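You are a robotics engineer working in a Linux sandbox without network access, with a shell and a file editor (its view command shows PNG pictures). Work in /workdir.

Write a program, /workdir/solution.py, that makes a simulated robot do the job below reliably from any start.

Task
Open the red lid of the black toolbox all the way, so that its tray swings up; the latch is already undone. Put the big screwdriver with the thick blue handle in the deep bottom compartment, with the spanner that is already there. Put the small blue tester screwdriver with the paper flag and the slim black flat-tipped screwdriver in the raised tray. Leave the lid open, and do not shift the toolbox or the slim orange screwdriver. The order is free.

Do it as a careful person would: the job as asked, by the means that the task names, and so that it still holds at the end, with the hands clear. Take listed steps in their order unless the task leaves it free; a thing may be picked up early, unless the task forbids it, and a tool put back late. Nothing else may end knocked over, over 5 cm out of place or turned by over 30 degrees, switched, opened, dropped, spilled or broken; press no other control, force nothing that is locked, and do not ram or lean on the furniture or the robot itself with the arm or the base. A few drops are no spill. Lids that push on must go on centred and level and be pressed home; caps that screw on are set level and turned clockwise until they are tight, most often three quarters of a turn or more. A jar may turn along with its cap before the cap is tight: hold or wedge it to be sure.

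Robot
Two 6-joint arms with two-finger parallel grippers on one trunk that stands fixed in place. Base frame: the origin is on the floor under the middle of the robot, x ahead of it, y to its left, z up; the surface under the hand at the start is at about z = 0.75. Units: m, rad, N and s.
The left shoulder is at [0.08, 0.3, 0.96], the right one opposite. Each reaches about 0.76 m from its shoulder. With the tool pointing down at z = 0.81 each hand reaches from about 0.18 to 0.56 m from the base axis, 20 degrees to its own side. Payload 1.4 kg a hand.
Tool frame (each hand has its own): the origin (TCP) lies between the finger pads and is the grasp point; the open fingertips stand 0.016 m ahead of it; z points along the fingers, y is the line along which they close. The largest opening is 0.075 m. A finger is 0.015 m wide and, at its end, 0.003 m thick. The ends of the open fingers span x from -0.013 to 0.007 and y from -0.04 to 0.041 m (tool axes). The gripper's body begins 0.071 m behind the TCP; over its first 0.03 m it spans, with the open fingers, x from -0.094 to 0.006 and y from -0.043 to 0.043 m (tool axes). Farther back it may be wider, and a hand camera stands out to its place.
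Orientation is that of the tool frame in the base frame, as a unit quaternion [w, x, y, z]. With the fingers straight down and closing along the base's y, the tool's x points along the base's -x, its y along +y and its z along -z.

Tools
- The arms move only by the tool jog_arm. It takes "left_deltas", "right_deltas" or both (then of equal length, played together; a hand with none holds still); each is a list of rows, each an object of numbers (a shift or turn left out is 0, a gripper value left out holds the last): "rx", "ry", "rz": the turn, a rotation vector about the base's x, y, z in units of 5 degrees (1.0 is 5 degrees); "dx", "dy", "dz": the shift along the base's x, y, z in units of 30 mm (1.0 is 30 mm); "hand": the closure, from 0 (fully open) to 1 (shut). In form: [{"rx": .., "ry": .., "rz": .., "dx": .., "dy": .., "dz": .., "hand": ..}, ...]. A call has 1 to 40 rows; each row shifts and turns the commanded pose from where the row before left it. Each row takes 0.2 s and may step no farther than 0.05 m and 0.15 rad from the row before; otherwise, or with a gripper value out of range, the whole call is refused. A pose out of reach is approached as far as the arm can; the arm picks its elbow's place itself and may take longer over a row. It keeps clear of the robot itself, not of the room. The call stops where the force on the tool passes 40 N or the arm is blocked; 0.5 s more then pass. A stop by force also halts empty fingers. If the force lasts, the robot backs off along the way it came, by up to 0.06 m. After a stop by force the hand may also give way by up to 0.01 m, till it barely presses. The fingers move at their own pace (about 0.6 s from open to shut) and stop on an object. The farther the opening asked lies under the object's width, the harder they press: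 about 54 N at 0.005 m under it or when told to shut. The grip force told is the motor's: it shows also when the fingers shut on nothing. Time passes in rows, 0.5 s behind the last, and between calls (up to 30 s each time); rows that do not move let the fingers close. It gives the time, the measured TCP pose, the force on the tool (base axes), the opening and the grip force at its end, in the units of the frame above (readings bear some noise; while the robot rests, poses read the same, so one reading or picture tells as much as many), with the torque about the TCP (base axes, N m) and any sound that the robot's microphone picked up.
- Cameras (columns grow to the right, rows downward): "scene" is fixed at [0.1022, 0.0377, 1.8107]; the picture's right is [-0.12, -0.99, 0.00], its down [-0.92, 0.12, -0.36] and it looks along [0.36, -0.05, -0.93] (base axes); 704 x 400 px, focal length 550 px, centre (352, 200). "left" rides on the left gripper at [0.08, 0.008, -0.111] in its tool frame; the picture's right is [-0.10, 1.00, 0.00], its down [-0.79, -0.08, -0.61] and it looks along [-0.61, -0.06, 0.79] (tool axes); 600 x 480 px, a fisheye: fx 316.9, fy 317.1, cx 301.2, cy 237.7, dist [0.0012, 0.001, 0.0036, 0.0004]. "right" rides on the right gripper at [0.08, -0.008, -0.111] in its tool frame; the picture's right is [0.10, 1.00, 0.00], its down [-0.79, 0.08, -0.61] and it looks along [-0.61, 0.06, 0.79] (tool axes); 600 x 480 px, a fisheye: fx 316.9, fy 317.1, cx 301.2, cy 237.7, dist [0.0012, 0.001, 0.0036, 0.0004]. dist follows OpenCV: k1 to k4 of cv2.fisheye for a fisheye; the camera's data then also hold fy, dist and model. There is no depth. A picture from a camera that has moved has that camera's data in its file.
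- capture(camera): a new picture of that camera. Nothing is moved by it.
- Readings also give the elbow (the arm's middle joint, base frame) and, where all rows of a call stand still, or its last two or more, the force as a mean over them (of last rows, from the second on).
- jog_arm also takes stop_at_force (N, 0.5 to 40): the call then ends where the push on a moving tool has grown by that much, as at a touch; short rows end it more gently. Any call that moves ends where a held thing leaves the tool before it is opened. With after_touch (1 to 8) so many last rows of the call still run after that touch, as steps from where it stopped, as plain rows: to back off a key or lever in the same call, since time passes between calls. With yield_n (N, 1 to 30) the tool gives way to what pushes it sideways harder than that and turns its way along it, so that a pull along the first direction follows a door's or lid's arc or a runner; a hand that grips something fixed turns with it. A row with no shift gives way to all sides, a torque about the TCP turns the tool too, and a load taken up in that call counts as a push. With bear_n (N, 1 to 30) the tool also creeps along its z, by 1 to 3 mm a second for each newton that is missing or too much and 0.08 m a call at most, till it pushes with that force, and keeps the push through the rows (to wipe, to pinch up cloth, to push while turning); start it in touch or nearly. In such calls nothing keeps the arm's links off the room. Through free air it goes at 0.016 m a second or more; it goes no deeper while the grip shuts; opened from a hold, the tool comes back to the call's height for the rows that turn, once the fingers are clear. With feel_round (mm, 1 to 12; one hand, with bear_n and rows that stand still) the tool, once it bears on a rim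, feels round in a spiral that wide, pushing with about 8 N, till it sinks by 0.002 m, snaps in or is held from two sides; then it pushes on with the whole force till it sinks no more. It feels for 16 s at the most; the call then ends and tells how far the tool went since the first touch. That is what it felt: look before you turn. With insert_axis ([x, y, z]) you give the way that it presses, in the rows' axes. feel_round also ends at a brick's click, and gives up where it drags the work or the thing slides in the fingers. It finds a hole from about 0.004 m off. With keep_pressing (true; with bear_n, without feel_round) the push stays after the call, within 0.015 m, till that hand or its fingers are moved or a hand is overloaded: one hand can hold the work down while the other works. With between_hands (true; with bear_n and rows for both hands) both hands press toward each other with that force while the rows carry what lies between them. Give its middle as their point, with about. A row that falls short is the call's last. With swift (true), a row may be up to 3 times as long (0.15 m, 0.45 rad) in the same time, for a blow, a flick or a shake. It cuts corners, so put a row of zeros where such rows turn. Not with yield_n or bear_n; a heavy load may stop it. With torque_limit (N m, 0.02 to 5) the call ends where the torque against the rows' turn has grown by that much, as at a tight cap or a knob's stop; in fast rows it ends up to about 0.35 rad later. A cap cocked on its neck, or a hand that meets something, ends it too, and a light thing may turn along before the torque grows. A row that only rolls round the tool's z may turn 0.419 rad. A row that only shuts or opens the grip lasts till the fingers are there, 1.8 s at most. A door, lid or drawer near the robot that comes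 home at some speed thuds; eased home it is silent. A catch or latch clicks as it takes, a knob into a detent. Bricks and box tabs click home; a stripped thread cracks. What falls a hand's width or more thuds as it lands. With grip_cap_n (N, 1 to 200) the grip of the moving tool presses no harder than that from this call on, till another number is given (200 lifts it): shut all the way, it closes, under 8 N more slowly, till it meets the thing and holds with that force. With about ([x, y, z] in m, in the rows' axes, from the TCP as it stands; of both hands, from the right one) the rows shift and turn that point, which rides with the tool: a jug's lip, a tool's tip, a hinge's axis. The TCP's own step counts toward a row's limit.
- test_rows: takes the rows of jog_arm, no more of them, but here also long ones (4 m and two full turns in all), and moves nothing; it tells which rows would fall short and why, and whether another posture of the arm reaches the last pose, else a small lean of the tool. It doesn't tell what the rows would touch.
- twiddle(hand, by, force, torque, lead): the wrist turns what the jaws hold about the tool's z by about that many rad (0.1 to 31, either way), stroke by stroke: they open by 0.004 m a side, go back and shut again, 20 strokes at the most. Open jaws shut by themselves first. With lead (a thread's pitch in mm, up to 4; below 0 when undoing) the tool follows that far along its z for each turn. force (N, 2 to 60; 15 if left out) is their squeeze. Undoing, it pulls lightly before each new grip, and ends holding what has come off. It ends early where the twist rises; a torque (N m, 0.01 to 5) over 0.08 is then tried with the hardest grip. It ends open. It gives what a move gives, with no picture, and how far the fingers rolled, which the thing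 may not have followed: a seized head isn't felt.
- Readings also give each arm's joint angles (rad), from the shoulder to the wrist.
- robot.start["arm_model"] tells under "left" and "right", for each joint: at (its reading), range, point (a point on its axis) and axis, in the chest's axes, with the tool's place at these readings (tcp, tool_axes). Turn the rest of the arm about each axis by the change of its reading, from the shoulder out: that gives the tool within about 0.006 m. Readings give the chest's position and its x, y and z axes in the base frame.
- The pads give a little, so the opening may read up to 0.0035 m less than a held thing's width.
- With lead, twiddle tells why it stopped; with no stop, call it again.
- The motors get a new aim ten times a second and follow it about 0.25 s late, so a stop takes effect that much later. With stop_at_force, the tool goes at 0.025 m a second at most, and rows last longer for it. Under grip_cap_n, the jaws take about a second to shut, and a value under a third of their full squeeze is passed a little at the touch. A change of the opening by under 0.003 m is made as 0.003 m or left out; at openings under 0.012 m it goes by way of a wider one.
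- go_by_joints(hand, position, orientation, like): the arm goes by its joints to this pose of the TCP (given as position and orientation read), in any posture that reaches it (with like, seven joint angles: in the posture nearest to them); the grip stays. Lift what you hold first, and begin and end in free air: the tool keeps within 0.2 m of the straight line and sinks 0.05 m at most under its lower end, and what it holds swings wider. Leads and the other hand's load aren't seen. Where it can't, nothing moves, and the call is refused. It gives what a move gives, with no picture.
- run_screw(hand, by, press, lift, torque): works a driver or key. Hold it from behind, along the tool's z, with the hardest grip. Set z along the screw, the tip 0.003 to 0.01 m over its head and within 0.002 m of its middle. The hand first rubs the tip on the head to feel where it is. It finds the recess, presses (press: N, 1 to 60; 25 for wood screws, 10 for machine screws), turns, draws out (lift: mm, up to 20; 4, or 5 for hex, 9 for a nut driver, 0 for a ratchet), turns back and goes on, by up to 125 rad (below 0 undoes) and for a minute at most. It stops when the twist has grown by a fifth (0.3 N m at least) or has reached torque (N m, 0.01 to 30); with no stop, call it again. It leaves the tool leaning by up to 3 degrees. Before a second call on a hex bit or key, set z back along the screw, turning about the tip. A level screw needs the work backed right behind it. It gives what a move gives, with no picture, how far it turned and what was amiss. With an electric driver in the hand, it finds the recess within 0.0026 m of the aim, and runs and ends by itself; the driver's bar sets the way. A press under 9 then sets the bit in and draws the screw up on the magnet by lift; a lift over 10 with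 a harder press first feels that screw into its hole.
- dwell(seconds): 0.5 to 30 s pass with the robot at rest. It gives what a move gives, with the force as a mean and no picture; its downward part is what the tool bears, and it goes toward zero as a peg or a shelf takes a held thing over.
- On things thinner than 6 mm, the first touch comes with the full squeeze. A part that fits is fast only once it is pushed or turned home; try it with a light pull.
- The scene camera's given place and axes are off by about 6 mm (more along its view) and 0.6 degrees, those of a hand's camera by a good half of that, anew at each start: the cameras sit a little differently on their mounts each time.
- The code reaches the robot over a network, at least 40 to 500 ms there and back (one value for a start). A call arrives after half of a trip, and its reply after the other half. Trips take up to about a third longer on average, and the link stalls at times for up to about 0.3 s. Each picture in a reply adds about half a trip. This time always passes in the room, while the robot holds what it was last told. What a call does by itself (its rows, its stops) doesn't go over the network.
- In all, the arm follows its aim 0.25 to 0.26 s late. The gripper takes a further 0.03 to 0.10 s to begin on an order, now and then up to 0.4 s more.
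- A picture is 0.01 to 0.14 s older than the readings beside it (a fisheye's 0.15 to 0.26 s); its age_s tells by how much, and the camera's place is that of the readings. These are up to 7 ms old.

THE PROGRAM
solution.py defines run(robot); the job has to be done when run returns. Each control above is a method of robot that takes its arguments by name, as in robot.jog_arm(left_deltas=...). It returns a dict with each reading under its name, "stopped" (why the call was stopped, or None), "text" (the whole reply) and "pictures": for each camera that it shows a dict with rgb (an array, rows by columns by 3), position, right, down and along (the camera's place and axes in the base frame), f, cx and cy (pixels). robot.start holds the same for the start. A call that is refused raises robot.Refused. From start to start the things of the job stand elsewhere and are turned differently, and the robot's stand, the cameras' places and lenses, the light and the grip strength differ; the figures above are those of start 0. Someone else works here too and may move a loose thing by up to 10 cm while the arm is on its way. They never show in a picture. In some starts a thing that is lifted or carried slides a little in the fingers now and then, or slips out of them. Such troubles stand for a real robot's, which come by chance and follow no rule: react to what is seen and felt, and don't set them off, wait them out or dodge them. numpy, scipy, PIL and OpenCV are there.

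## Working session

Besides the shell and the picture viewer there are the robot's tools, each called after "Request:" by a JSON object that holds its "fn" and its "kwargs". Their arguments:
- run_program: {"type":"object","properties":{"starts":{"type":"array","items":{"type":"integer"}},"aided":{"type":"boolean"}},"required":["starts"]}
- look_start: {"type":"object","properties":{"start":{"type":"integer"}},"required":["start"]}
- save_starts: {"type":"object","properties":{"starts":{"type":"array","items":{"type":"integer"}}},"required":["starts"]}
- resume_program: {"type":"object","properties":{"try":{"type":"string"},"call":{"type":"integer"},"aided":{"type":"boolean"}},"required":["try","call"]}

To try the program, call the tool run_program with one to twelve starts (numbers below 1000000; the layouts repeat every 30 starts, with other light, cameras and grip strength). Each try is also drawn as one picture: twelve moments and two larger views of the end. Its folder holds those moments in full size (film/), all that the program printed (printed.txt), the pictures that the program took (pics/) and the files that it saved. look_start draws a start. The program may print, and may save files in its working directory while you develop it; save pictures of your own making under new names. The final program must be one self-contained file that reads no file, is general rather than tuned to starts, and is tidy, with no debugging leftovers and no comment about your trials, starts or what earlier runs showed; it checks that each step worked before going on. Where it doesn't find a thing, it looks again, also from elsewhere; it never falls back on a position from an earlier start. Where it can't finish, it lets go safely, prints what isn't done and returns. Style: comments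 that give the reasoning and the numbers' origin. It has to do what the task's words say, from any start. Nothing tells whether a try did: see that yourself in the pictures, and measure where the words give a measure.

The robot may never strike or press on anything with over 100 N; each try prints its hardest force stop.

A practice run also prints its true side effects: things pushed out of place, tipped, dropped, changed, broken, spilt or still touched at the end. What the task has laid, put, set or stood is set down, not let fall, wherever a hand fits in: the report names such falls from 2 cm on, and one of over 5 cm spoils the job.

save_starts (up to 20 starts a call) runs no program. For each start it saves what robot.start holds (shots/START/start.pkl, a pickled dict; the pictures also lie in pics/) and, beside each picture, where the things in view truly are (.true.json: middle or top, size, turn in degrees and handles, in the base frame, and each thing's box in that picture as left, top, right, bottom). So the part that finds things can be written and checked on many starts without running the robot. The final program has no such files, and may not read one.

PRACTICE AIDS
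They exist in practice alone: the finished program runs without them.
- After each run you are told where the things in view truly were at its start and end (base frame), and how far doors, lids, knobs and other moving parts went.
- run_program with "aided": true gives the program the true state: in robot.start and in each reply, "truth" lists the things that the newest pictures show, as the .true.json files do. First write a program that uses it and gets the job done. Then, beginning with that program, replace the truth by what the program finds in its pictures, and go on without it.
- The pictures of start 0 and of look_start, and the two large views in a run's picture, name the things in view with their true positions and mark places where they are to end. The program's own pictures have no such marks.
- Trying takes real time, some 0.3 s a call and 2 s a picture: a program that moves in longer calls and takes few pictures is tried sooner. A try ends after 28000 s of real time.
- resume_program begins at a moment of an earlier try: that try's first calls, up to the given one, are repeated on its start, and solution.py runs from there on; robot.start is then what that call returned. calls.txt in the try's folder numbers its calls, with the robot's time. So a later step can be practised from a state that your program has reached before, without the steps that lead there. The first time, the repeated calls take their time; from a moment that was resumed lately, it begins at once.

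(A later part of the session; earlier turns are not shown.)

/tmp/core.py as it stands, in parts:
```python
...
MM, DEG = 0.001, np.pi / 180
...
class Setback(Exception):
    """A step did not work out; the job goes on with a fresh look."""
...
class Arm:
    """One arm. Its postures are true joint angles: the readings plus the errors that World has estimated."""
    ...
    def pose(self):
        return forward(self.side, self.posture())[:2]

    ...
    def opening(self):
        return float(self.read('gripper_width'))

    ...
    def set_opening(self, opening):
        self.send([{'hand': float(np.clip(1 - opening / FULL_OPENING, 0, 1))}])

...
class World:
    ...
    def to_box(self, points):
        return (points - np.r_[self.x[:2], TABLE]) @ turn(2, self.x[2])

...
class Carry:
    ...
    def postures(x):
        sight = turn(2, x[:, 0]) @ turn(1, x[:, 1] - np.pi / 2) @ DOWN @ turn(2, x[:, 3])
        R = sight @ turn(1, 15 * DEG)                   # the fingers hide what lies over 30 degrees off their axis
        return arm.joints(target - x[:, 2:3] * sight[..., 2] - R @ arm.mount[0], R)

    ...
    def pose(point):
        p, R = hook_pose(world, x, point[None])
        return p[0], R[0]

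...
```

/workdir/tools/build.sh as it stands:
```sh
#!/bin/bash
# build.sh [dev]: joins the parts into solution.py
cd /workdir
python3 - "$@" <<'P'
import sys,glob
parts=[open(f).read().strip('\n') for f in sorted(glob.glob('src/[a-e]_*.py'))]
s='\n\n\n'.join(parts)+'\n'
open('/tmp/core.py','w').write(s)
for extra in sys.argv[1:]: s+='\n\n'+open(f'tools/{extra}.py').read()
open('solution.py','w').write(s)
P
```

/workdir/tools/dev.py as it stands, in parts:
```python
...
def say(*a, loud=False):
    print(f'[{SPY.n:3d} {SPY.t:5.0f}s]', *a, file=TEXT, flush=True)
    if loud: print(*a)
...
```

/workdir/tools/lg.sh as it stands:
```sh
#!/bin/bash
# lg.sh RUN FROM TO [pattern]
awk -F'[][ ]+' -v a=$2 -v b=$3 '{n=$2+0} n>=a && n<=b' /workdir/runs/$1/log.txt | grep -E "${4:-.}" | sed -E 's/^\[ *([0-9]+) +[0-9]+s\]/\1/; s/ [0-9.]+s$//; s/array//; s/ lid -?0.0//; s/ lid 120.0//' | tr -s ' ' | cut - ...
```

View /workdir/runs/039_start100063/film.png

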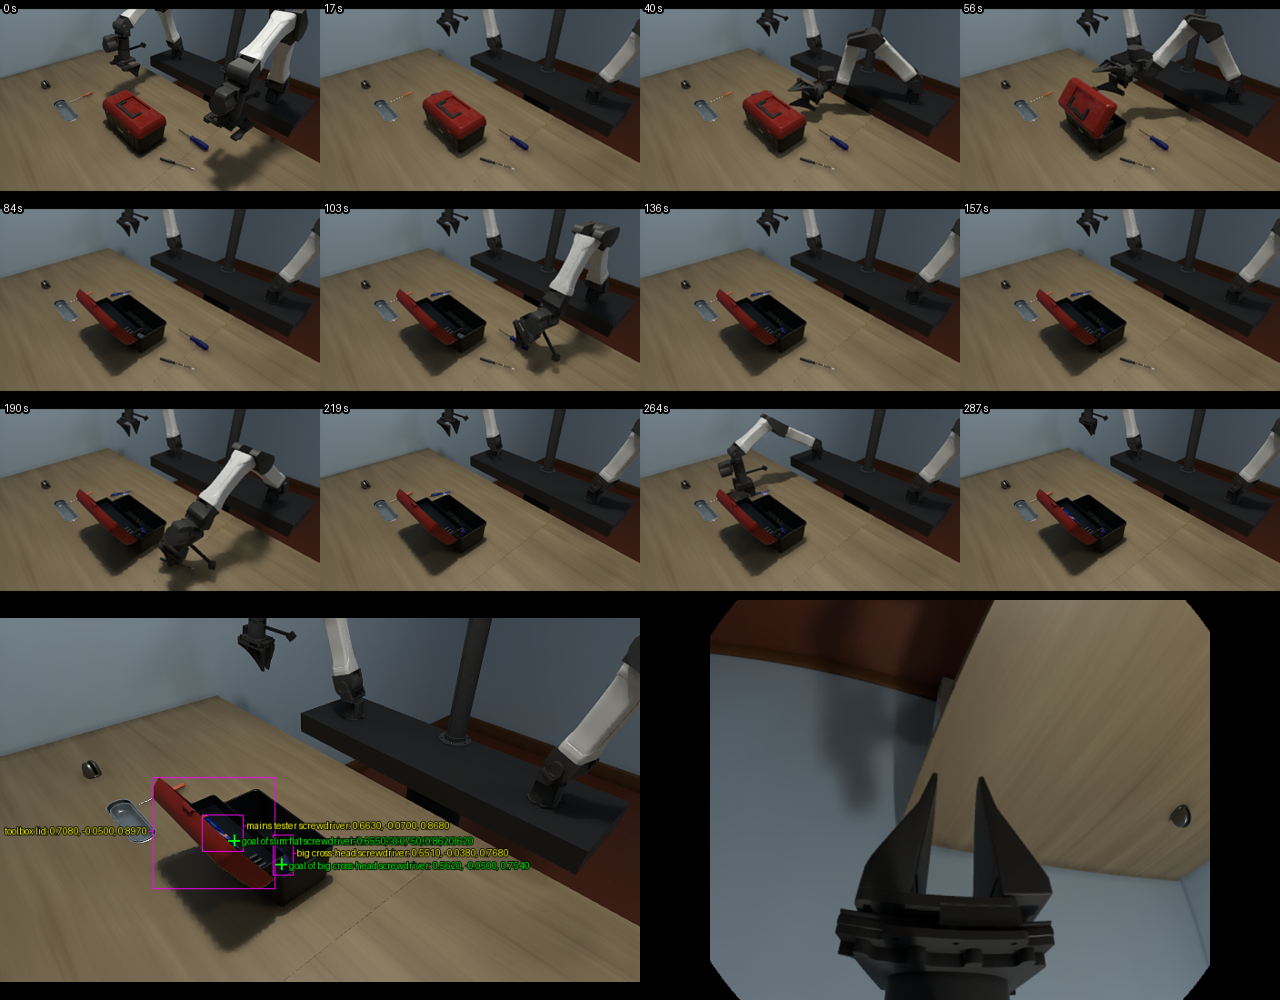

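```bash
cd /workdir && W=150 tools/lg.sh 039_start100063 0 200 'spot|PLAN|Setback|sight' | head -60; cat tools/fault.py; sed -n 80,140p tools/dev.py
```

```text
9 spot scene big blue s table 0.76 (([444.2, 144.3, 762.5]), 275) 
9 spot scene slim black table 0.70 (([577.9, 192.5, 755.2]), 119) 
9 spot scene blue teste table 0.37 (([442.7, 187.9, 757. ]), 82) 
9 spot scene orange scr table 0.57 (([ 655.8, -464.5, 755.2]), 6) 
9 spot scene slim black table 0.70 (([577.9, 192.5, 755.2]), 119) 
9 spot scene blue teste table 0.35 (([ 824.1, -480.3, 757. ]), 24) 
9 spot scene orange scr table 0.57 (([ 655.7, -464.5, 755.2]), 6) 
9 spot scene blue teste table 0.35 (([ 824.1, -480.3, 757. ]), 24) 
9 spot scene orange scr table 0.57 (([ 655.7, -464.5, 755.2]), 6) 
9 spot scene blue teste table 0.35 (([ 804. , -475.6, 757. ]), 55) 
35 spot scene big blue s table 0.77 (([433.1, 155.7, 762.5]), 274) 
35 spot scene slim black table 0.70 (([568.6, 202.5, 755.2]), 118) 
35 spot scene blue teste table 0.53 (([ 477. , -343.5, 757. ]), 162) 
35 spot scene orange scr table 0.42 (([ 493.5, -342.2, 755.2]), 190) 
35 spot scene slim black table 0.70 (([568.5, 202.6, 755.2]), 118) 
35 spot scene blue teste table 0.53 (([ 477. , -343.5, 757. ]), 162) 
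35 spot scene orange scr table 0.44 (([ 501.6, -361.7, 755.2]), 160) 
35 spot scene blue teste table 0.53 (([ 477. , -343.5, 757. ]), 162) 
35 spot scene orange scr table 0.44 (([ 501.6, -361.7, 755.2]), 160) 
35 spot scene orange scr table 0.35 (([ 520.9, -315.4, 755.2]), 71) 
35 PLAN the big blue screwdriver: left cost 9.9 flips 01 grasp [38.8 9.1 -6.4] bottom [-10.8 6.3 14.1 -6.7 4.7 10.8]
38 spot left big blue s table 0.70 (([434.1, 166. , 762.5]), 270) 
38 sight True tcp moved [-2.6 -3.1 1.4] tool moved [-0.9 1.9 0. ] err 
60 spot scene slim black table 0.70 (([571.8, 203.2, 755.2]), 118) 
60 spot scene blue teste table 0.54 (([ 476.3, -341.5, 757. ]), 162) 
60 spot scene orange scr table 0.46 (([ 504.3, -342.5, 755.2]), 186) 
60 spot scene blue teste table 0.54 (([ 476.3, -341.5, 757. ]), 162) 
60 spot scene orange scr table 0.46 (([ 504.3, -342.5, 755.2]), 186) 
60 spot scene orange scr table 0.35 (([ 492.1, -318.1, 755.2]), 153) 
60 spot scene big blue s bottom 0.48 (([572.4, -23.6, 766.5]), 241) 
64 spot right big blue s bottom 0.81 (([556.1, -36.5, 766.5]), 241) 
66 spot scene slim black table 0.70 (([571.3, 203.4, 755.2]), 118) 
66 spot scene blue teste table 0.54 (([ 475.1, -342.2, 757. ]), 162) 
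66 spot scene orange scr table 0.46 (([ 502.9, -343.2, 755.2]), 187) 
66 spot scene blue teste table 0.54 (([ 475.1, -342.2, 757. ]), 162) 
66 spot scene orange scr table 0.46 (([ 502.9, -343.2, 755.2]), 187) 
66 spot scene orange scr table 0.35 (([ 518. , -309. , 755.2]), 88) 
66 PLAN the slim black screwdriver: left cost 10.4 flips 10 grasp [34.8 0.2 6.5] tray [ 92.8 -0.5 13.4 2.2 3.4 -43.1]
71 spot left slim black table 0.94 (([573.6, 200.9, 755.2]), 117) 
71 sight True tcp moved [-0.6 0.2 -0.9] tool moved [ 0.6 -0. 0. ] err 
93 spot scene blue teste table 0.57 (([ 476.7, -343.6, 757. ]), 162) 
93 spot scene orange scr table 0.46 (([ 503.9, -342.4, 755.2]), 190) 
93 spot scene orange scr table 0.35 (([ 555.8, -332.6, 755.2]), 1) 
93 spot scene slim black tray 0.00 None 
95 spot left slim black tray 0.77 (([686.1, -8.3, 867.2]), 89) 
97 spot scene blue teste table 0.57 (([ 476.7, -344.2, 757. ]), 162) 
97 spot scene orange scr table 0.46 (([ 503.7, -343.5, 755.2]), 189) 
97 spot scene orange scr table 0.35 (([ 530.1, -307.9, 755.2]), 102) 
99 spot right blue teste table 0.90 (([ 464.4, -340.7, 757. ]), 163) 
99 PLAN the blue tester: right cost 5.0 flips 10 grasp [-4.6 5.3 -1.8] tray [ 91.8 -22.2 11. 1.8 3.8 -33.6]
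102 spot right blue teste table 0.90 (([ 462.8, -339.6, 757. ]), 163) 
102 sight True tcp moved [ 0.7 -0.5 0.4] tool moved [-0.3 0.5 0. ] err 
123 spot scene orange scr table 0.35 (([ 591. , -487.9, 755.2]), 274) 
123 spot scene blue teste tray 0.97 (([669.2, -81. , 869. ]), 89) 
# ---- fault injection for practice, chosen by the box's place
_follow = Arm.follow
FAULT = dict(count=0, done=False)
def mode():
    y = SPY.truth['toolbox lid']['centre'][1] if 'mode' not in FAULT else 0
    return FAULT.setdefault('mode', MODES.get(round(y, 3)))
MODES = {-0.16: 'drop', -0.05: 'drop', 0.0: 'blind', 0.029: 'hook', -0.033: 'stuck', 0.011: 'moved'}
def follow(arm, postures, free=True):
    if 'rng' not in FAULT:
        FAULT['rng'] = rng = np.random.default_rng(int(SPY.start['pictures']['scene']['rgb'].sum()))
        FAULT['which'], FAULT['share'] = rng.integers(3), rng.uniform(0.1, 1)
    if mode() == 'drop' and arm.tool and not FAULT['done'] and len(postures) > 6 and arm.tool is arm.world.tools[FAULT['which']]:
        FAULT['done'] = True
        _follow(arm, postures[:max(1, int(len(postures) * FAULT['share']))], free)
        say('FAULT', arm.tool.name, round(FAULT['share'], 2), arm.world.to_box(arm.pose()[0]) / MM, loud=True)
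        arm.set_opening(arm.opening() + 0.012); arm.set_opening(0)
        raise Setback('dropped on purpose')
    if mode() == 'stuck' and arm.tool is arm.world.tools[2] and len(postures) > 6 and FAULT['count'] < 400:
        FAULT['count'] += 1
        raise Setback('stuck on purpose')
    return _follow(arm, postures, free)
Arm.follow = follow
_recognise = World.recognise_box
def recognise_box(world, view):
    if mode() == 'blind' and view.arm is None and FAULT['count'] < 2:
        FAULT['count'] += 1
        return False
    return _recognise(world, view)
World.recognise_box = recognise_box
_hook = hook_pose
def hook_pose(world, x, points):
    short = mode() == 'hook' and world.lid_turns == 1 and len(points) == 1 and points[0, 0] < 0
    return _hook(world, x, points - short * np.array([0.014, 0, 0]))
_lay = lay
def lay(world, plan, **k):
    if mode() == 'moved' and not FAULT['done']:
        FAULT['done'] = True
        world.x[:2] += [0.04, 0.05]
    return _lay(world, plan, **k)
_take = take
def take(world, tool, plan):
    if mode() == 'moved' and tool.turns == 1 and tool is not world.tools[0]:
        tool.middle = tool.middle + [[0, 0, 0], [-0.02, 0.02, 0], [0.05, -0.05, 0]][world.tools.index(tool)]
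    return _take(world, tool, plan)
def held(arm):
    T = SPY.fresh.get(NAMES[arm.world.tools.index(arm.tool)]); b = box_truth()
    if T and b is not None:
        p, R = arm.pose(); w = arm.world; c = w.from_box((T['centre'] - np.r_[b[:2], TABLE]) @ turn(2, b[2])); ax = R @ arm.hold[1]
        say('  held off', ((c - p) @ R - arm.hold[0]) / MM, f"tilt {T['tilt']} model {abs(np.arcsin(ax[2])) / DEG:.0f} yaw {(np.arctan2(ax[1], ax[0]) / DEG - T['yaw'] + 180) % 360 - 180:.0f} w {arm.opening() / MM:.1f}")
wrap(World, 'look', lambda r, dt, w, arm, *a: arm.tool and held(arm))
VERBOSE = True
WORLD = [None]
G = globals()
wrap(World, 'capture', on_capture); wrap(World, 'fit_box', on_fit); wrap(G, 'spot', on_spot); wrap(Arm, 'follow', on_follow)
wrap(G, 'plan_carry', on_carry); wrap(Arm, 'send', on_send, before_send)
wrap(G, 'plan_hook', lambda r, dt, w: say('HOOK', r[0].name, r[1] / DEG, f'{dt:.1f}s'))
wrap(G, 'plan_route', lambda r, dt, *a, **k: say(f'  route rows {len(r[0])} room {r[1].min() / MM:.0f} {dt:.1f}s'))
wrap(G, 'view_posture', lambda r, dt, *a, **k: say(f'  view cost {r[0]:.1f} {dt:.1f}s'))
wrap(G, 'find_mount', lambda r, dt, v, side: say(f'mount {side} support {r[0]} {(r[1][0] - given_mount(side)[0]) / MM}'))
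wrap(Arm, 'set_opening', lambda r, dt, arm, o: say(f'  opening {o / MM:.1f} -> {arm.opening() / MM:.1f} force {arm.read("gripper_force")}'))
_init = Setback.__init__
def _told(self, *a): say('SETBACK', *a); Exception.__init__(self, *a)
Setback.__init__ = _told
_run = run
import builtins
SAID = []
def print(*a, **k):
    if 'file' in k: return builtins.print(*a, **k)
    if a not in SAID: builtins.print(SPY.n, *a, **k)
    SAID.append(a)
def run(robot):
    global SPY
    SPY = Spy(robot)
    try:
        _run(SPY)
    except Exception:
        print(traceback.format_exc())
    say('END cpu', round(time.process_time()), loud=True)
    for e in LOG:
        e['lens'] = {k: v for k, v in e['lens'].items() if k != 'rgb'}
    pickle.dump(dict(looks=LOG, moves=MOVES), open('log.pkl', 'wb'))
```

```bash
cd /workdir && cat > tools/drop.py <<'E'
# ---- practice only: lets go of one screwdriver at a random moment of its carry
_follow = Arm.follow
FAULT = dict(done=False)
def follow(arm, postures, free=True):
    if 'rng' not in FAULT:
        FAULT['rng'] = rng = np.random.default_rng(int(SPY.start['pictures']['scene']['rgb'].sum()))
        FAULT['which'], FAULT['share'] = rng.integers(3), rng.uniform(0.2, 1.1)
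    if arm.tool and not FAULT['done'] and len(postures) > 6 and arm.tool is arm.world.tools[FAULT['which']]:
        FAULT['done'] = True
        _follow(arm, postures[:max(1, int(len(postures) * FAULT['share']))], free)
        say('FAULT', arm.tool.name, round(FAULT['share'], 2), arm.world.to_box(arm.pose()[0]) / MM, loud=True)
        arm.set_opening(arm.opening() + 0.012); arm.set_opening(0)
        raise Setback('dropped on purpose')
    return _follow(arm, postures, free)
Arm.follow = follow
E
tools/build.sh dev drop
```

```text
(no output)
```

Request:
{"fn": "run_program", "kwargs": {"starts": [200002,200013,200024,200035,200046,200057,200068,200079], "aided": true}}

```text
start 200002: the program ran to its end; ended at 285 s after 132 calls; force stops 0; side effects: none; picture: runs/040_start200002/film.png
truly, at the start (base frame, m): toolbox lid middle [0.589, 0.052, 0.871], turned to -0.0 degrees (shut 0.0, open 120.0); big cross-head screwdriver middle [0.5, 0.328, 0.76], turned -90.0 degrees; mains tester screwdriver middle [0.671, -0.176, 0.756], turned -1.0 degrees; toolbox tray inside top [0.596, 0.027, 0.834], turned -90.0 degrees; slim flat screwdriver middle [0.609, 0.327, 0.755], turned -41.0 degrees; toolbox latch middle [0.512, 0.052, 0.81], turned to 160.0 degrees (shut 0.0, open 160.0); slim cross-head screwdriver middle [0.658, -0.348, 0.755], turned 0.0 degrees; toolbox middle [0.586, 0.052, 0.797], turned -90.0 degrees; toolbox handle middle [0.618, 0.052, 0.88], turned to -0.0 degrees (shut 0.0, open 90.0); tester flag label middle [0.689, -0.196, 0.754], turned to 4.0 degrees (shut 0.0, open 170.0)
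truly, at the end (base frame, m): toolbox lid middle [0.724, 0.052, 0.897], turned to 120.0 degrees (shut 0.0, open 120.0); big cross-head screwdriver middle [0.569, 0.064, 0.763], turned -93.0 degrees; toolbox bottom top [0.577, 0.052, 0.754], turned -90.0 degrees; mains tester screwdriver middle [0.674, 0.032, 0.868], turned 94.0 degrees; toolbox tray inside top [0.671, 0.027, 0.862], turned -90.0 degrees; slim flat screwdriver middle [0.69, 0.041, 0.867], turned -94.0 degrees
truly, parts that move: toolbox lid turns from 0 (shut) to 120 (open) degrees: -0 at the start, -0 to 120 on the way, 120 at the end; toolbox latch turns from 0 (shut) to 160 (open) degrees: 160 at the start, 160 to 160 on the way, 160 at the end; toolbox handle turns from 0 (shut) to 90 (open) degrees: -0 at the start, -0 to -0 on the way, 0 at the end; tester flag label turns from 0 (shut) to 170 (open) degrees: 4 at the start, 3.5 to 4.1 on the way, 3.5 at the end; left tray link turns from 0 (shut) to 120 (open) degrees: 120 at the start, 120 to 120 on the way, 120 at the end; toolbox tray turns from 0 (shut) to 120 (open) degrees: 120 at the start, 120 to 120 on the way, 120 at the end; right tray link turns from 0 (shut) to 120 (open) degrees: 120 at the start, 120 to 120 on the way, 120 at the end
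104 FAULT the blue tester 0.51 [ 115.4 -207.8  236.5]
106 Setback: dropped on purpose.
106 Setback: the blue tester has left the hand.
132 Done: the lid is open and the screwdrivers are in their places.
132 END cpu 55

start 200013: the program ran to its end; ended at 251 s after 122 calls; force stops 0; side effects: none; picture: runs/040_start200013/film.png
truly, at the start (base frame, m): toolbox lid middle [0.459, -0.05, 0.871], turned to -0.0 degrees (shut 0.0, open 120.0); big cross-head screwdriver middle [0.37, 0.226, 0.76], turned -90.0 degrees; mains tester screwdriver middle [0.567, -0.282, 0.756], turned 11.0 degrees; toolbox tray inside top [0.466, -0.075, 0.834], turned -90.0 degrees; slim flat screwdriver middle [0.488, 0.252, 0.755], turned 38.0 degrees; slim cross-head screwdriver middle [0.528, -0.45, 0.755], turned 0.0 degrees; tester flag label middle [0.589, -0.298, 0.754], turned to 4.0 degrees (shut 0.0, open 170.0); toolbox latch middle [0.382, -0.05, 0.81], turned to 160.0 degrees (shut 0.0, open 160.0); toolbox handle middle [0.488, -0.05, 0.88], turned to -0.0 degrees (shut 0.0, open 90.0); toolbox middle [0.456, -0.05, 0.797], turned -90.0 degrees; right cable port cover middle [0.8, -0.399, 0.738], turned -90.0 degrees
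truly, at the end (base frame, m): toolbox lid middle [0.594, -0.05, 0.897], turned to 120.0 degrees (shut 0.0, open 120.0); big cross-head screwdriver middle [0.44, -0.05, 0.768], turned -88.0 degrees; toolbox bottom top [0.448, -0.05, 0.754], turned -90.0 degrees; mains tester screwdriver middle [0.536, -0.044, 0.868], turned 99.0 degrees; toolbox tray inside top [0.541, -0.075, 0.862], turned -90.0 degrees; slim flat screwdriver middle [0.551, -0.071, 0.867], turned -89.0 degrees
truly, parts that move: toolbox lid turns from 0 (shut) to 120 (open) degrees: -0 at the start, -0 to 120 on the way, 120 at the end; tester flag label turns from 0 (shut) to 170 (open) degrees: 4 at the start, 4 to 4.1 on the way, 4 at the end; toolbox latch turns from 0 (shut) to 160 (open) degrees: 160 at the start, 160 to 160 on the way, 160 at the end; toolbox handle turns from 0 (shut) to 90 (open) degrees: -0 at the start, -0 to -0 on the way, 0 at the end; left tray link turns from 0 (shut) to 120 (open) degrees: 120 at the start, 120 to 120 on the way, 120 at the end; toolbox tray turns from 0 (shut) to 120 (open) degrees: 120 at the start, 120 to 120 on the way, 120 at the end; right tray link turns from 0 (shut) to 120 (open) degrees: 120 at the start, 120 to 120 on the way, 120 at the end
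84 FAULT the slim black screwdriver 0.91 [ 79.8  10.8 234.3]
86 Setback: dropped on purpose.
86 Setback: the slim black screwdriver has left the hand.
122 Done: the lid is open and the screwdrivers are in their places.
122 END cpu 50

start 200024: the program ran to its end; ended at 250 s after 114 calls; force stops 0; side effects: none; picture: runs/040_start200024/film.png
truly, at the start (base frame, m): toolbox lid middle [0.539, 0.029, 0.871], turned to -0.0 degrees (shut 0.0, open 120.0); big cross-head screwdriver middle [0.516, 0.237, 0.76], turned 168.0 degrees; mains tester screwdriver middle [0.611, -0.263, 0.756], turned 41.0 degrees; toolbox tray inside top [0.546, 0.004, 0.834], turned -90.0 degrees; slim flat screwdriver middle [0.568, 0.35, 0.755], turned 117.0 degrees; slim cross-head screwdriver middle [0.608, -0.371, 0.755], turned 0.0 degrees; tester flag label middle [0.638, -0.267, 0.754], turned to 4.0 degrees (shut 0.0, open 170.0); toolbox latch middle [0.462, 0.029, 0.81], turned to 160.0 degrees (shut 0.0, open 160.0); toolbox handle middle [0.568, 0.029, 0.88], turned to -0.0 degrees (shut 0.0, open 90.0); toolbox middle [0.536, 0.029, 0.797], turned -90.0 degrees
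truly, at the end (base frame, m): toolbox lid middle [0.674, 0.029, 0.897], turned to 120.0 degrees (shut 0.0, open 120.0); big cross-head screwdriver middle [0.518, 0.051, 0.765], turned 77.0 degrees; toolbox bottom top [0.528, 0.029, 0.754], turned -90.0 degrees; mains tester screwdriver middle [0.614, 0.0, 0.868], turned 96.0 degrees; toolbox tray inside top [0.621, 0.004, 0.862], turned -90.0 degrees; slim flat screwdriver middle [0.636, 0.023, 0.866], turned 96.0 degrees
truly, parts that move: toolbox lid turns from 0 (shut) to 120 (open) degrees: -0 at the start, -0 to 120 on the way, 120 at the end; tester flag label turns from 0 (shut) to 170 (open) degrees: 4 at the start, 3.5 to 4.1 on the way, 3.5 at the end; toolbox latch turns from 0 (shut) to 160 (open) degrees: 160 at the start, 160 to 160 on the way, 160 at the end; toolbox handle turns from 0 (shut) to 90 (open) degrees: -0 at the start, -0 to -0 on the way, 0 at the end; toolbox tray turns from 0 (shut) to 120 (open) degrees: 120 at the start, 120 to 120 on the way, 120 at the end; right tray link turns from 0 (shut) to 120 (open) degrees: 120 at the start, 120 to 120 on the way, 120 at the end; left tray link turns from 0 (shut) to 120 (open) degrees: 120 at the start, 120 to 120 on the way, 120 at the end
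106 FAULT the blue tester 1.02 [ 75.4 -66.6 183.1]
108 Setback: dropped on purpose.
108 Setback: the blue tester has left the hand.
114 Done: the lid is open and the screwdrivers are in their places.
114 END cpu 45

start 200035: the program ran to its end; ended at 340 s after 163 calls; force stops 0; side effects: none; picture: runs/040_start200035/film.png
truly, at the start (base frame, m): toolbox lid middle [0.589, -0.079, 0.871], turned to -0.0 degrees (shut 0.0, open 120.0); big cross-head screwdriver middle [0.538, 0.174, 0.76], turned 99.0 degrees; mains tester screwdriver middle [0.605, -0.328, 0.756], turned -56.0 degrees; toolbox tray inside top [0.596, -0.104, 0.834], turned -90.0 degrees; slim flat screwdriver middle [0.656, 0.213, 0.755], turned 132.0 degrees; tester flag label middle [0.598, -0.355, 0.754], turned to 4.0 degrees (shut 0.0, open 170.0); toolbox latch middle [0.512, -0.079, 0.81], turned to 160.0 degrees (shut 0.0, open 160.0); toolbox middle [0.586, -0.079, 0.797], turned -90.0 degrees; toolbox handle middle [0.618, -0.079, 0.88], turned to -0.0 degrees (shut 0.0, open 90.0); slim cross-head screwdriver middle [0.658, -0.479, 0.755], turned 0.0 degrees
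truly, at the end (base frame, m): toolbox lid middle [0.724, -0.079, 0.897], turned to 120.0 degrees (shut 0.0, open 120.0); big cross-head screwdriver middle [0.567, -0.093, 0.771], turned 100.0 degrees; toolbox bottom top [0.578, -0.079, 0.754], turned -90.0 degrees; mains tester screwdriver middle [0.669, -0.106, 0.868], turned -88.0 degrees; toolbox tray inside top [0.671, -0.104, 0.862], turned -90.0 degrees; slim flat screwdriver middle [0.685, -0.094, 0.867], turned 88.0 degrees
truly, parts that move: toolbox lid turns from 0 (shut) to 120 (open) degrees: -0 at the start, -0 to 120 on the way, 120 at the end; tester flag label turns from 0 (shut) to 170 (open) degrees: 4 at the start, -68.6 to 4 on the way, -68.6 at the end; toolbox latch turns from 0 (shut) to 160 (open) degrees: 160 at the start, 160 to 160 on the way, 160 at the end; toolbox handle turns from 0 (shut) to 90 (open) degrees: -0 at the start, -0 to -0 on the way, 0 at the end; toolbox tray turns from 0 (shut) to 120 (open) degrees: 120 at the start, 120 to 120 on the way, 120 at the end; left tray link turns from 0 (shut) to 120 (open) degrees: 120 at the start, 120 to 120 on the way, 120 at the end; right tray link turns from 0 (shut) to 120 (open) degrees: 120 at the start, 120 to 120 on the way, 120 at the end
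55 FAULT the big blue screwdriver 0.86 [-167.6  170.7   50.7]
57 Setback: dropped on purpose.
57 Setback: the big blue screwdriver has left the hand.
163 Done: the lid is open and the screwdrivers are in their places.
163 END cpu 83

start 200046: the program ran to its end; ended at 326 s after 167 calls; force stops 0; side effects: none; picture: runs/040_start200046/film.png
truly, at the start (base frame, m): toolbox lid middle [0.589, -0.16, 0.871], turned to -0.0 degrees (shut 0.0, open 120.0); big cross-head screwdriver middle [0.583, 0.035, 0.76], turned 20.0 degrees; mains tester screwdriver middle [0.67, -0.402, 0.756], turned 61.0 degrees; toolbox tray inside top [0.596, -0.185, 0.834], turned -90.0 degrees; slim flat screwdriver middle [0.656, 0.122, 0.755], turned 158.0 degrees; toolbox latch middle [0.512, -0.16, 0.81], turned to 160.0 degrees (shut 0.0, open 160.0); toolbox middle [0.586, -0.16, 0.797], turned -90.0 degrees; toolbox handle middle [0.618, -0.16, 0.88], turned to -0.0 degrees (shut 0.0, open 90.0); tester flag label middle [0.696, -0.396, 0.754], turned to 4.0 degrees (shut 0.0, open 170.0); slim cross-head screwdriver middle [0.658, -0.56, 0.755], turned 0.0 degrees
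truly, at the end (base frame, m): toolbox lid middle [0.724, -0.16, 0.897], turned to 120.0 degrees (shut 0.0, open 120.0); big cross-head screwdriver middle [0.554, -0.149, 0.763], turned 90.0 degrees; toolbox bottom top [0.578, -0.16, 0.754], turned -90.0 degrees; mains tester screwdriver middle [0.67, -0.185, 0.868], turned -98.0 degrees; toolbox tray inside top [0.671, -0.185, 0.862], turned -90.0 degrees; slim flat screwdriver middle [0.684, -0.167, 0.867], turned 86.0 degrees
truly, parts that move: toolbox lid turns from 0 (shut) to 120 (open) degrees: -0 at the start, -0 to 120 on the way, 120 at the end; toolbox latch turns from 0 (shut) to 160 (open) degrees: 160 at the start, 160 to 160 on the way, 160 at the end; toolbox handle turns from 0 (shut) to 90 (open) degrees: -0 at the start, -0 to -0 on the way, 0 at the end; tester flag label turns from 0 (shut) to 170 (open) degrees: 4 at the start, -45.7 to 4 on the way, -28.3 at the end; left tray link turns from 0 (shut) to 120 (open) degrees: 120 at the start, 120 to 120 on the way, 120 at the end; toolbox tray turns from 0 (shut) to 120 (open) degrees: 120 at the start, 120 to 120 on the way, 120 at the end; right tray link turns from 0 (shut) to 120 (open) degrees: 120 at the start, 120 to 120 on the way, 120 at the end
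137 FAULT the blue tester 0.31 [  63.7 -283.2  166.5]
139 Setback: dropped on purpose.
139 Setback: the blue tester has left the hand.
167 Done: the lid is open and the screwdrivers are in their places.
167 END cpu 74

start 200057: the program ran to its end; ended at 300 s after 138 calls; force stops 0; side effects: none; picture: runs/040_start200057/film.png
truly, at the start (base frame, m): toolbox lid middle [0.579, -0.05, 0.871], turned to -0.0 degrees (shut 0.0, open 120.0); big cross-head screwdriver middle [0.543, 0.34, 0.76], turned -5.0 degrees; mains tester screwdriver middle [0.592, -0.266, 0.756], turned 150.0 degrees; toolbox tray inside top [0.586, -0.075, 0.834], turned -90.0 degrees; slim flat screwdriver middle [0.635, 0.264, 0.755], turned -26.0 degrees; tester flag label middle [0.586, -0.24, 0.754], turned to 4.0 degrees (shut 0.0, open 170.0); toolbox latch middle [0.502, -0.05, 0.81], turned to 160.0 degrees (shut 0.0, open 160.0); slim cross-head screwdriver middle [0.648, -0.45, 0.755], turned 0.0 degrees; toolbox middle [0.576, -0.05, 0.797], turned -90.0 degrees; toolbox handle middle [0.608, -0.05, 0.88], turned to -0.0 degrees (shut 0.0, open 90.0)
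truly, at the end (base frame, m): toolbox lid middle [0.714, -0.05, 0.897], turned to 120.0 degrees (shut 0.0, open 120.0); big cross-head screwdriver middle [0.577, -0.051, 0.773], turned -93.0 degrees; toolbox bottom top [0.568, -0.05, 0.754], turned -90.0 degrees; mains tester screwdriver middle [0.672, -0.075, 0.868], turned -91.0 degrees; toolbox tray inside top [0.661, -0.075, 0.862], turned -90.0 degrees; slim flat screwdriver middle [0.689, -0.063, 0.866], turned -88.0 degrees
truly, parts that move: toolbox lid turns from 0 (shut) to 120 (open) degrees: -0 at the start, -0 to 120 on the way, 120 at the end; tester flag label turns from 0 (shut) to 170 (open) degrees: 4 at the start, -24.4 to 4.1 on the way, -24.4 at the end; toolbox latch turns from 0 (shut) to 160 (open) degrees: 160 at the start, 160 to 160 on the way, 160 at the end; toolbox handle turns from 0 (shut) to 90 (open) degrees: -0 at the start, -0 to -0 on the way, 0 at the end; toolbox tray turns from 0 (shut) to 120 (open) degrees: 120 at the start, 120 to 120 on the way, 120 at the end; left tray link turns from 0 (shut) to 120 (open) degrees: 120 at the start, 120 to 120 on the way, 120 at the end; right tray link turns from 0 (shut) to 120 (open) degrees: 120 at the start, 120 to 120 on the way, 120 at the end
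79 FAULT the slim black screwdriver 0.23 [ 74.3 306.2 127.7]
81 Setback: dropped on purpose.
81 Setback: the slim black screwdriver has left the hand.
138 Done: the lid is open and the screwdrivers are in their places.
138 END cpu 63

start 200068: the program ran to its end; ended at 573 s after 239 calls; force stops 0; side effects: none; picture: runs/040_start200068/film.png
truly, at the start (base frame, m): toolbox lid middle [0.589, -0.02, 0.871], turned to -0.0 degrees (shut 0.0, open 120.0); big cross-head screwdriver middle [0.562, 0.184, 0.76], turned 165.0 degrees; mains tester screwdriver middle [0.564, -0.307, 0.756], turned -163.0 degrees; toolbox tray inside top [0.596, -0.045, 0.834], turned -90.0 degrees; slim flat screwdriver middle [0.585, 0.312, 0.755], turned -38.0 degrees; tester flag label middle [0.541, -0.294, 0.754], turned to 4.0 degrees (shut 0.0, open 170.0); slim cross-head screwdriver middle [0.658, -0.42, 0.755], turned 0.0 degrees; toolbox latch middle [0.512, -0.02, 0.81], turned to 160.0 degrees (shut 0.0, open 160.0); toolbox middle [0.586, -0.02, 0.797], turned -90.0 degrees; toolbox handle middle [0.618, -0.02, 0.88], turned to -0.0 degrees (shut 0.0, open 90.0)
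truly, at the end (base frame, m): toolbox lid middle [0.727, -0.021, 0.897], turned to 120.0 degrees (shut 0.0, open 120.0); big cross-head screwdriver middle [0.577, -0.033, 0.772], turned 97.0 degrees; toolbox bottom top [0.581, -0.02, 0.754], turned -90.0 degrees; mains tester screwdriver middle [0.685, -0.052, 0.868], turned 99.0 degrees; toolbox tray inside top [0.674, -0.045, 0.862], turned -90.0 degrees; slim flat screwdriver middle [0.7, -0.031, 0.866], turned -89.0 degrees
truly, parts that move: toolbox lid turns from 0 (shut) to 120 (open) degrees: -0 at the start, -0 to 120 on the way, 120 at the end; tester flag label turns from 0 (shut) to 170 (open) degrees: 4 at the start, 3.3 to 4.1 on the way, 3.3 at the end; toolbox latch turns from 0 (shut) to 160 (open) degrees: 160 at the start, 160 to 160 on the way, 160 at the end; toolbox handle turns from 0 (shut) to 90 (open) degrees: -0 at the start, -0 to -0 on the way, 0 at the end; toolbox tray turns from 0 (shut) to 120 (open) degrees: 120 at the start, 120 to 120 on the way, 120 at the end; left tray link turns from 0 (shut) to 120 (open) degrees: 120 at the start, 120 to 120 on the way, 120 at the end; right tray link turns from 0 (shut) to 120 (open) degrees: 120 at the start, 120 to 120 on the way, 120 at the end
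91 FAULT the big blue screwdriver 0.44 [-34.2 120.2 175.6]
93 Setback: dropped on purpose.
93 Setback: the big blue screwdriver has left the hand.
201 Setback: the toolbox is not where it was expected.
239 Done: the lid is open and the screwdrivers are in their places.
239 END cpu 105

start 200079: the program ran to its end; ended at 288 s after 142 calls; force stops 0; side effects: none; picture: runs/040_start200079/film.png
truly, at the start (base frame, m): toolbox lid middle [0.484, 0.0, 0.871], turned to -0.0 degrees (shut 0.0, open 120.0); big cross-head screwdriver middle [0.395, 0.276, 0.76], turned -90.0 degrees; mains tester screwdriver middle [0.53, -0.246, 0.756], turned 138.0 degrees; toolbox tray inside top [0.491, -0.025, 0.834], turned -90.0 degrees; slim flat screwdriver middle [0.654, 0.312, 0.755], turned 61.0 degrees; tester flag label middle [0.529, -0.219, 0.754], turned to 4.0 degrees (shut 0.0, open 170.0); slim cross-head screwdriver middle [0.553, -0.4, 0.755], turned 0.0 degrees; toolbox latch middle [0.407, 0.0, 0.81], turned to 160.0 degrees (shut 0.0, open 160.0); toolbox handle middle [0.513, 0.0, 0.88], turned to -0.0 degrees (shut 0.0, open 90.0); toolbox middle [0.481, 0.0, 0.797], turned -90.0 degrees
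truly, at the end (base frame, m): toolbox lid middle [0.619, 0.0, 0.897], turned to 120.0 degrees (shut 0.0, open 120.0); big cross-head screwdriver middle [0.461, 0.003, 0.766], turned -90.0 degrees; toolbox bottom top [0.473, 0.0, 0.754], turned -90.0 degrees; mains tester screwdriver middle [0.562, -0.019, 0.868], turned 98.0 degrees; toolbox tray inside top [0.566, -0.025, 0.862], turned -90.0 degrees; slim flat screwdriver middle [0.583, 0.001, 0.866], turned 91.0 degrees
truly, parts that move: toolbox lid turns from 0 (shut) to 120 (open) degrees: -0 at the start, -0 to 120 on the way, 120 at the end; tester flag label turns from 0 (shut) to 170 (open) degrees: 4 at the start, -11.1 to 4.1 on the way, -11.1 at the end; toolbox latch turns from 0 (shut) to 160 (open) degrees: 160 at the start, 160 to 160 on the way, 160 at the end; toolbox handle turns from 0 (shut) to 90 (open) degrees: -0 at the start, -0 to -0 on the way, 0 at the end; left tray link turns from 0 (shut) to 120 (open) degrees: 120 at the start, 120 to 120 on the way, 120 at the end; toolbox tray turns from 0 (shut) to 120 (open) degrees: 120 at the start, 120 to 120 on the way, 120 at the end; right tray link turns from 0 (shut) to 120 (open) degrees: 120 at the start, 120 to 120 on the way, 120 at the end
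84 FAULT the slim black screwdriver 0.37 [127.5 270.4 133.4]
86 Setback: dropped on purpose.
86 Setback: the slim black screwdriver has left the hand.
142 Done: the lid is open and the screwdrivers are in their places.
142 END cpu 60
```

```bash
cd /workdir && W=170 tools/lg.sh 040_start200068 88 240 'spot (left|right)|PLAN|SETBACK|sight|touch|opening|FAULT|held|fit scene' | head -90
```

```text
88 opening 0.0 -> 26.0 force 52.1
90 held off [2.3 3.6 3.1] tilt 3 model 0 yaw -3 w 25.9
91 FAULT the big blue screwdriver 0.44 [-34.2 120.2 175.6]
92 opening 37.8 -> 37.7 force 0.2
93 opening 0.0 -> 0.0 force 40.3
93 SETBACK dropped on purpose
93 SETBACK the big blue screwdriver has left the hand
95 fit scene open=False good 9 share 0.08 box err [159.2 -12.1 -2.1]
95 fit scene open=False good 0 share 0.00 box err [-3.6 8.4 -0.9]
95 fit scene open=True good 194 share 0.82 box err [-3.8 8.8 -1. ]
95 fit scene open=True good 194 share 0.82 box err [-3.8 8.8 -1. ]
97 spot right big blue s bottom 0.48 (([ 571. , -109.4, 766.5]), 37) err [ -1. -358.4 6.5] -104.5
97 spot right big blue s tray 0.49 (([700. , 66.9, 874.5]), 262) err [ 128. -182.1 114.5] 121.5
100 spot left big blue s table 0.85 (([569. , 254.1, 762.5]), 142) err [-3. 5.1 2.5] 0.6
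100 PLAN the big blue screwdriver: left cost 14.7 flips 10 grasp [18.5 2.2 0.4] table [-219.4 158.5 7.1 17.6 3.1 -0. ]
101 opening 45.0 -> 44.8 force 0.0
103 spot left big blue s table 0.91 (([570. , 251. , 762.5]), 141) err [-2. 2. 2.5] 0.0
103 sight True tcp moved [ 0. 1.3 -0.8] tool moved [ 0. -0.8 0. ] err [0.1 6. 2.5]
111 touch [ 0.5 0.9 -0.5]
114 opening 0.0 -> 26.2 force 51.5
116 held off [1.4 4.1 4.5] tilt 3 model 0 yaw -2 w 26.2
118 held off [7.2 4.7 1.3] tilt 6 model 3 yaw -2 w 26.2
120 held off [7.1 3.2 0.8] tilt 6 model 3 yaw -2 w 26.2
122 opening 36.2 -> 36.1 force 0.1
125 fit scene open=False good 8 share 0.07 box err [160.4 -12.5 -2.5]
125 fit scene open=False good 0 share 0.00 box err [-3.2 8. -0.9]
125 fit scene open=True good 196 share 0.83 box err [-3.5 8.5 -1. ]
125 fit scene open=True good 196 share 0.83 box err [-3.5 8.4 -1. ]
127 spot left big blue s table 0.87 (([369.6, 145.2, 762.5]), 115) err [0.6 2.2 2.5] 0.9
127 PLAN the big blue screwdriver: right cost 13.9 flips 00 grasp [ 9.9 -4.1 -0.2] table [-151.2 -278.6 6.5 -42.9 3.2 -0. ]
129 opening 45.0 -> 45.0 force 0.1
131 spot right big blue s table 0.85 (([368.4, 148.7, 762.5]), 115) err [-0.6 5.7 2.5] 1.2
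131 sight True tcp moved [-0.2 -1. -1.1] tool moved [-0.8 0.7 0. ] err [-8.7 3.4 2.5]
140 touch [ 0.4 -0.5 -0.6]
143 opening 0.0 -> 25.8 force 52.0
145 held off [-9.7 -1.4 8.2] tilt 3 model 0 yaw -0 w 25.8
147 held off [-7.9 13.6 3.4] tilt 7 model 3 yaw 0 w 25.8
149 held off [-6. 15.1 2.8] tilt 7 model 3 yaw -0 w 25.8
151 opening 35.8 -> 35.8 force 0.1
154 fit scene open=False good 8 share 0.07 box err [160.4 -12.3 -2.9]
154 fit scene open=False good 0 share 0.00 box err [-3.5 8.5 -1. ]
154 fit scene open=True good 198 share 0.84 box err [-3.5 8.5 -1. ]
154 fit scene open=True good 198 share 0.84 box err [-3.5 8.5 -1. ]
154 PLAN the slim black screwdriver: left cost 7.1 flips 01 grasp [21.6 -2.6 -1.9] tray [90.2 -6.9 12.3 -5.3 3.6 46.4]
157 opening 30.4 -> 30.1 force 0.0
159 spot left slim black table 0.72 (([578.2, 318.4, 755.2]), 324) err [-6.8 6.4 0.2] 2.0
159 sight True tcp moved [1.9 1.5 0.5] tool moved [-0.4 -0.7 0. ] err [-4.3 -4. 0.2]
168 touch [0.6 0.7 0.3]
170 opening 0.0 -> 10.6 force 52.4
172 held off [-6.5 3.6 3.1] tilt 2 model 0 yaw -0 w 10.6
174 held off [-5.9 -0.1 1.2] tilt 44 model 2 yaw -2 w 10.6
176 held off [-4. 0.8 1.7] tilt 48 model 4 yaw -2 w 10.6
178 opening 20.6 -> 20.5 force 0.0
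181 fit scene open=False good 6 share 0.06 box err [164.5 -18.9 -0.6]
181 fit scene open=False good 0 share 0.00 box err [-0.2 2. -0.9]
181 fit scene open=True good 198 share 0.83 box err [-0.4 3.1 -1.1]
181 fit scene open=True good 198 share 0.83 box err [-0.4 3.1 -1.1]
183 spot right blue teste table 0.85 (([ 563.3, -309.5, 757. ]), 197) err [-0.7 -2.5 1. ] 0.1
183 PLAN the blue tester: right cost 6.9 flips 11 grasp [29.3 -2.8 -0.5] tray [ 91.7 -32.4 11.5 1.3 4.9 38.2]
184 opening 34.0 -> 32.8 force 0.2
186 spot right blue teste table 0.88 (([ 569.1, -316.6, 757. ]), 197) err [ 5.1 -9.6 1. ] 0.4
186 sight True tcp moved [-2.6 3.6 -1.5] tool moved [ 1. -3.7 0. ] err [-2.9 11.2 1. ]
195 touch [-0.1 -0.5 -4.7]
197 opening 0.0 -> 13.6 force 52.3
199 held off [ 1.2 14.1 -4.9] tilt 3 model 0 yaw 0 w 13.6
201 held off [-5.2 5.6 -0.2] tilt 34 model 8 yaw 0 w 13.6
201 SETBACK the toolbox is not where it was expected
203 fit scene open=False good 6 share 0.06 box err [162.4 -20.9 0. ]
203 fit scene open=False good 0 share 0.00 box err [-1. 1.6 -1. ]
203 fit scene open=True good 198 share 0.83 box err [-1.1 2.1 -1. ]
203 fit scene open=True good 198 share 0.83 box err [-1.1 2.1 -1.1]
204 held off [21. 6.7 -1.4] tilt 21 model 21 yaw 0 w 13.6
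206 held off [ 6.5 0.2 -5.5] tilt 44 model 4 yaw 1 w 13.6
208 held off [ 6.7 0.9 -1.8] tilt 51 model 3 yaw 1 w 13.6
210 opening 23.6 -> 23.6 force 0.2
213 fit scene open=False good 7 share 0.06 box err [164.9 -22.6 1.1]
213 fit scene open=False good 0 share 0.00 box err [-1.5 -0.5 -0.8]
213 fit scene open=True good 195 share 0.82 box err [-2. 0.7 -1. ]
213 fit scene open=True good 196 share 0.82 box err [-2. 0.7 -1.1]
213 PLAN the big blue screwdriver: right cost 8.0 flips 00 grasp [35. 2.1 -2.9] bottom [-13.7 -11.4 14. 6.5 5.5 -8.3]
214 opening 45.0 -> 44.6 force 0.0
216 spot right big blue s table 0.83 (([ 424.1, -291.9, 762.5]), 57) err [ -5.9 -10.9 2.5] -0.1
216 sight True tcp moved [-1.4 2.8 1.3] tool moved [ 0.5 -2.9 0. ] err [-5.4 -6.4 2.5]
225 touch [ 0. 0.3 -0.8]
228 opening 0.0 -> 25.9 force 52.2
230 held off [-3.2 8.9 7.6] tilt 4 model 1 yaw -1 w 25.9
232 held off [-0.1 1.2 3.1] tilt 15 model 3 yaw -1 w 25.9
234 held off [1.9 1.4 2.7] tilt 14 model 6 yaw -1 w 25.8
236 opening 35.8 -> 35.8 force 0.1
239 fit scene open=False good 7 share 0.06 box err [164. -27.8 -0.3]
```

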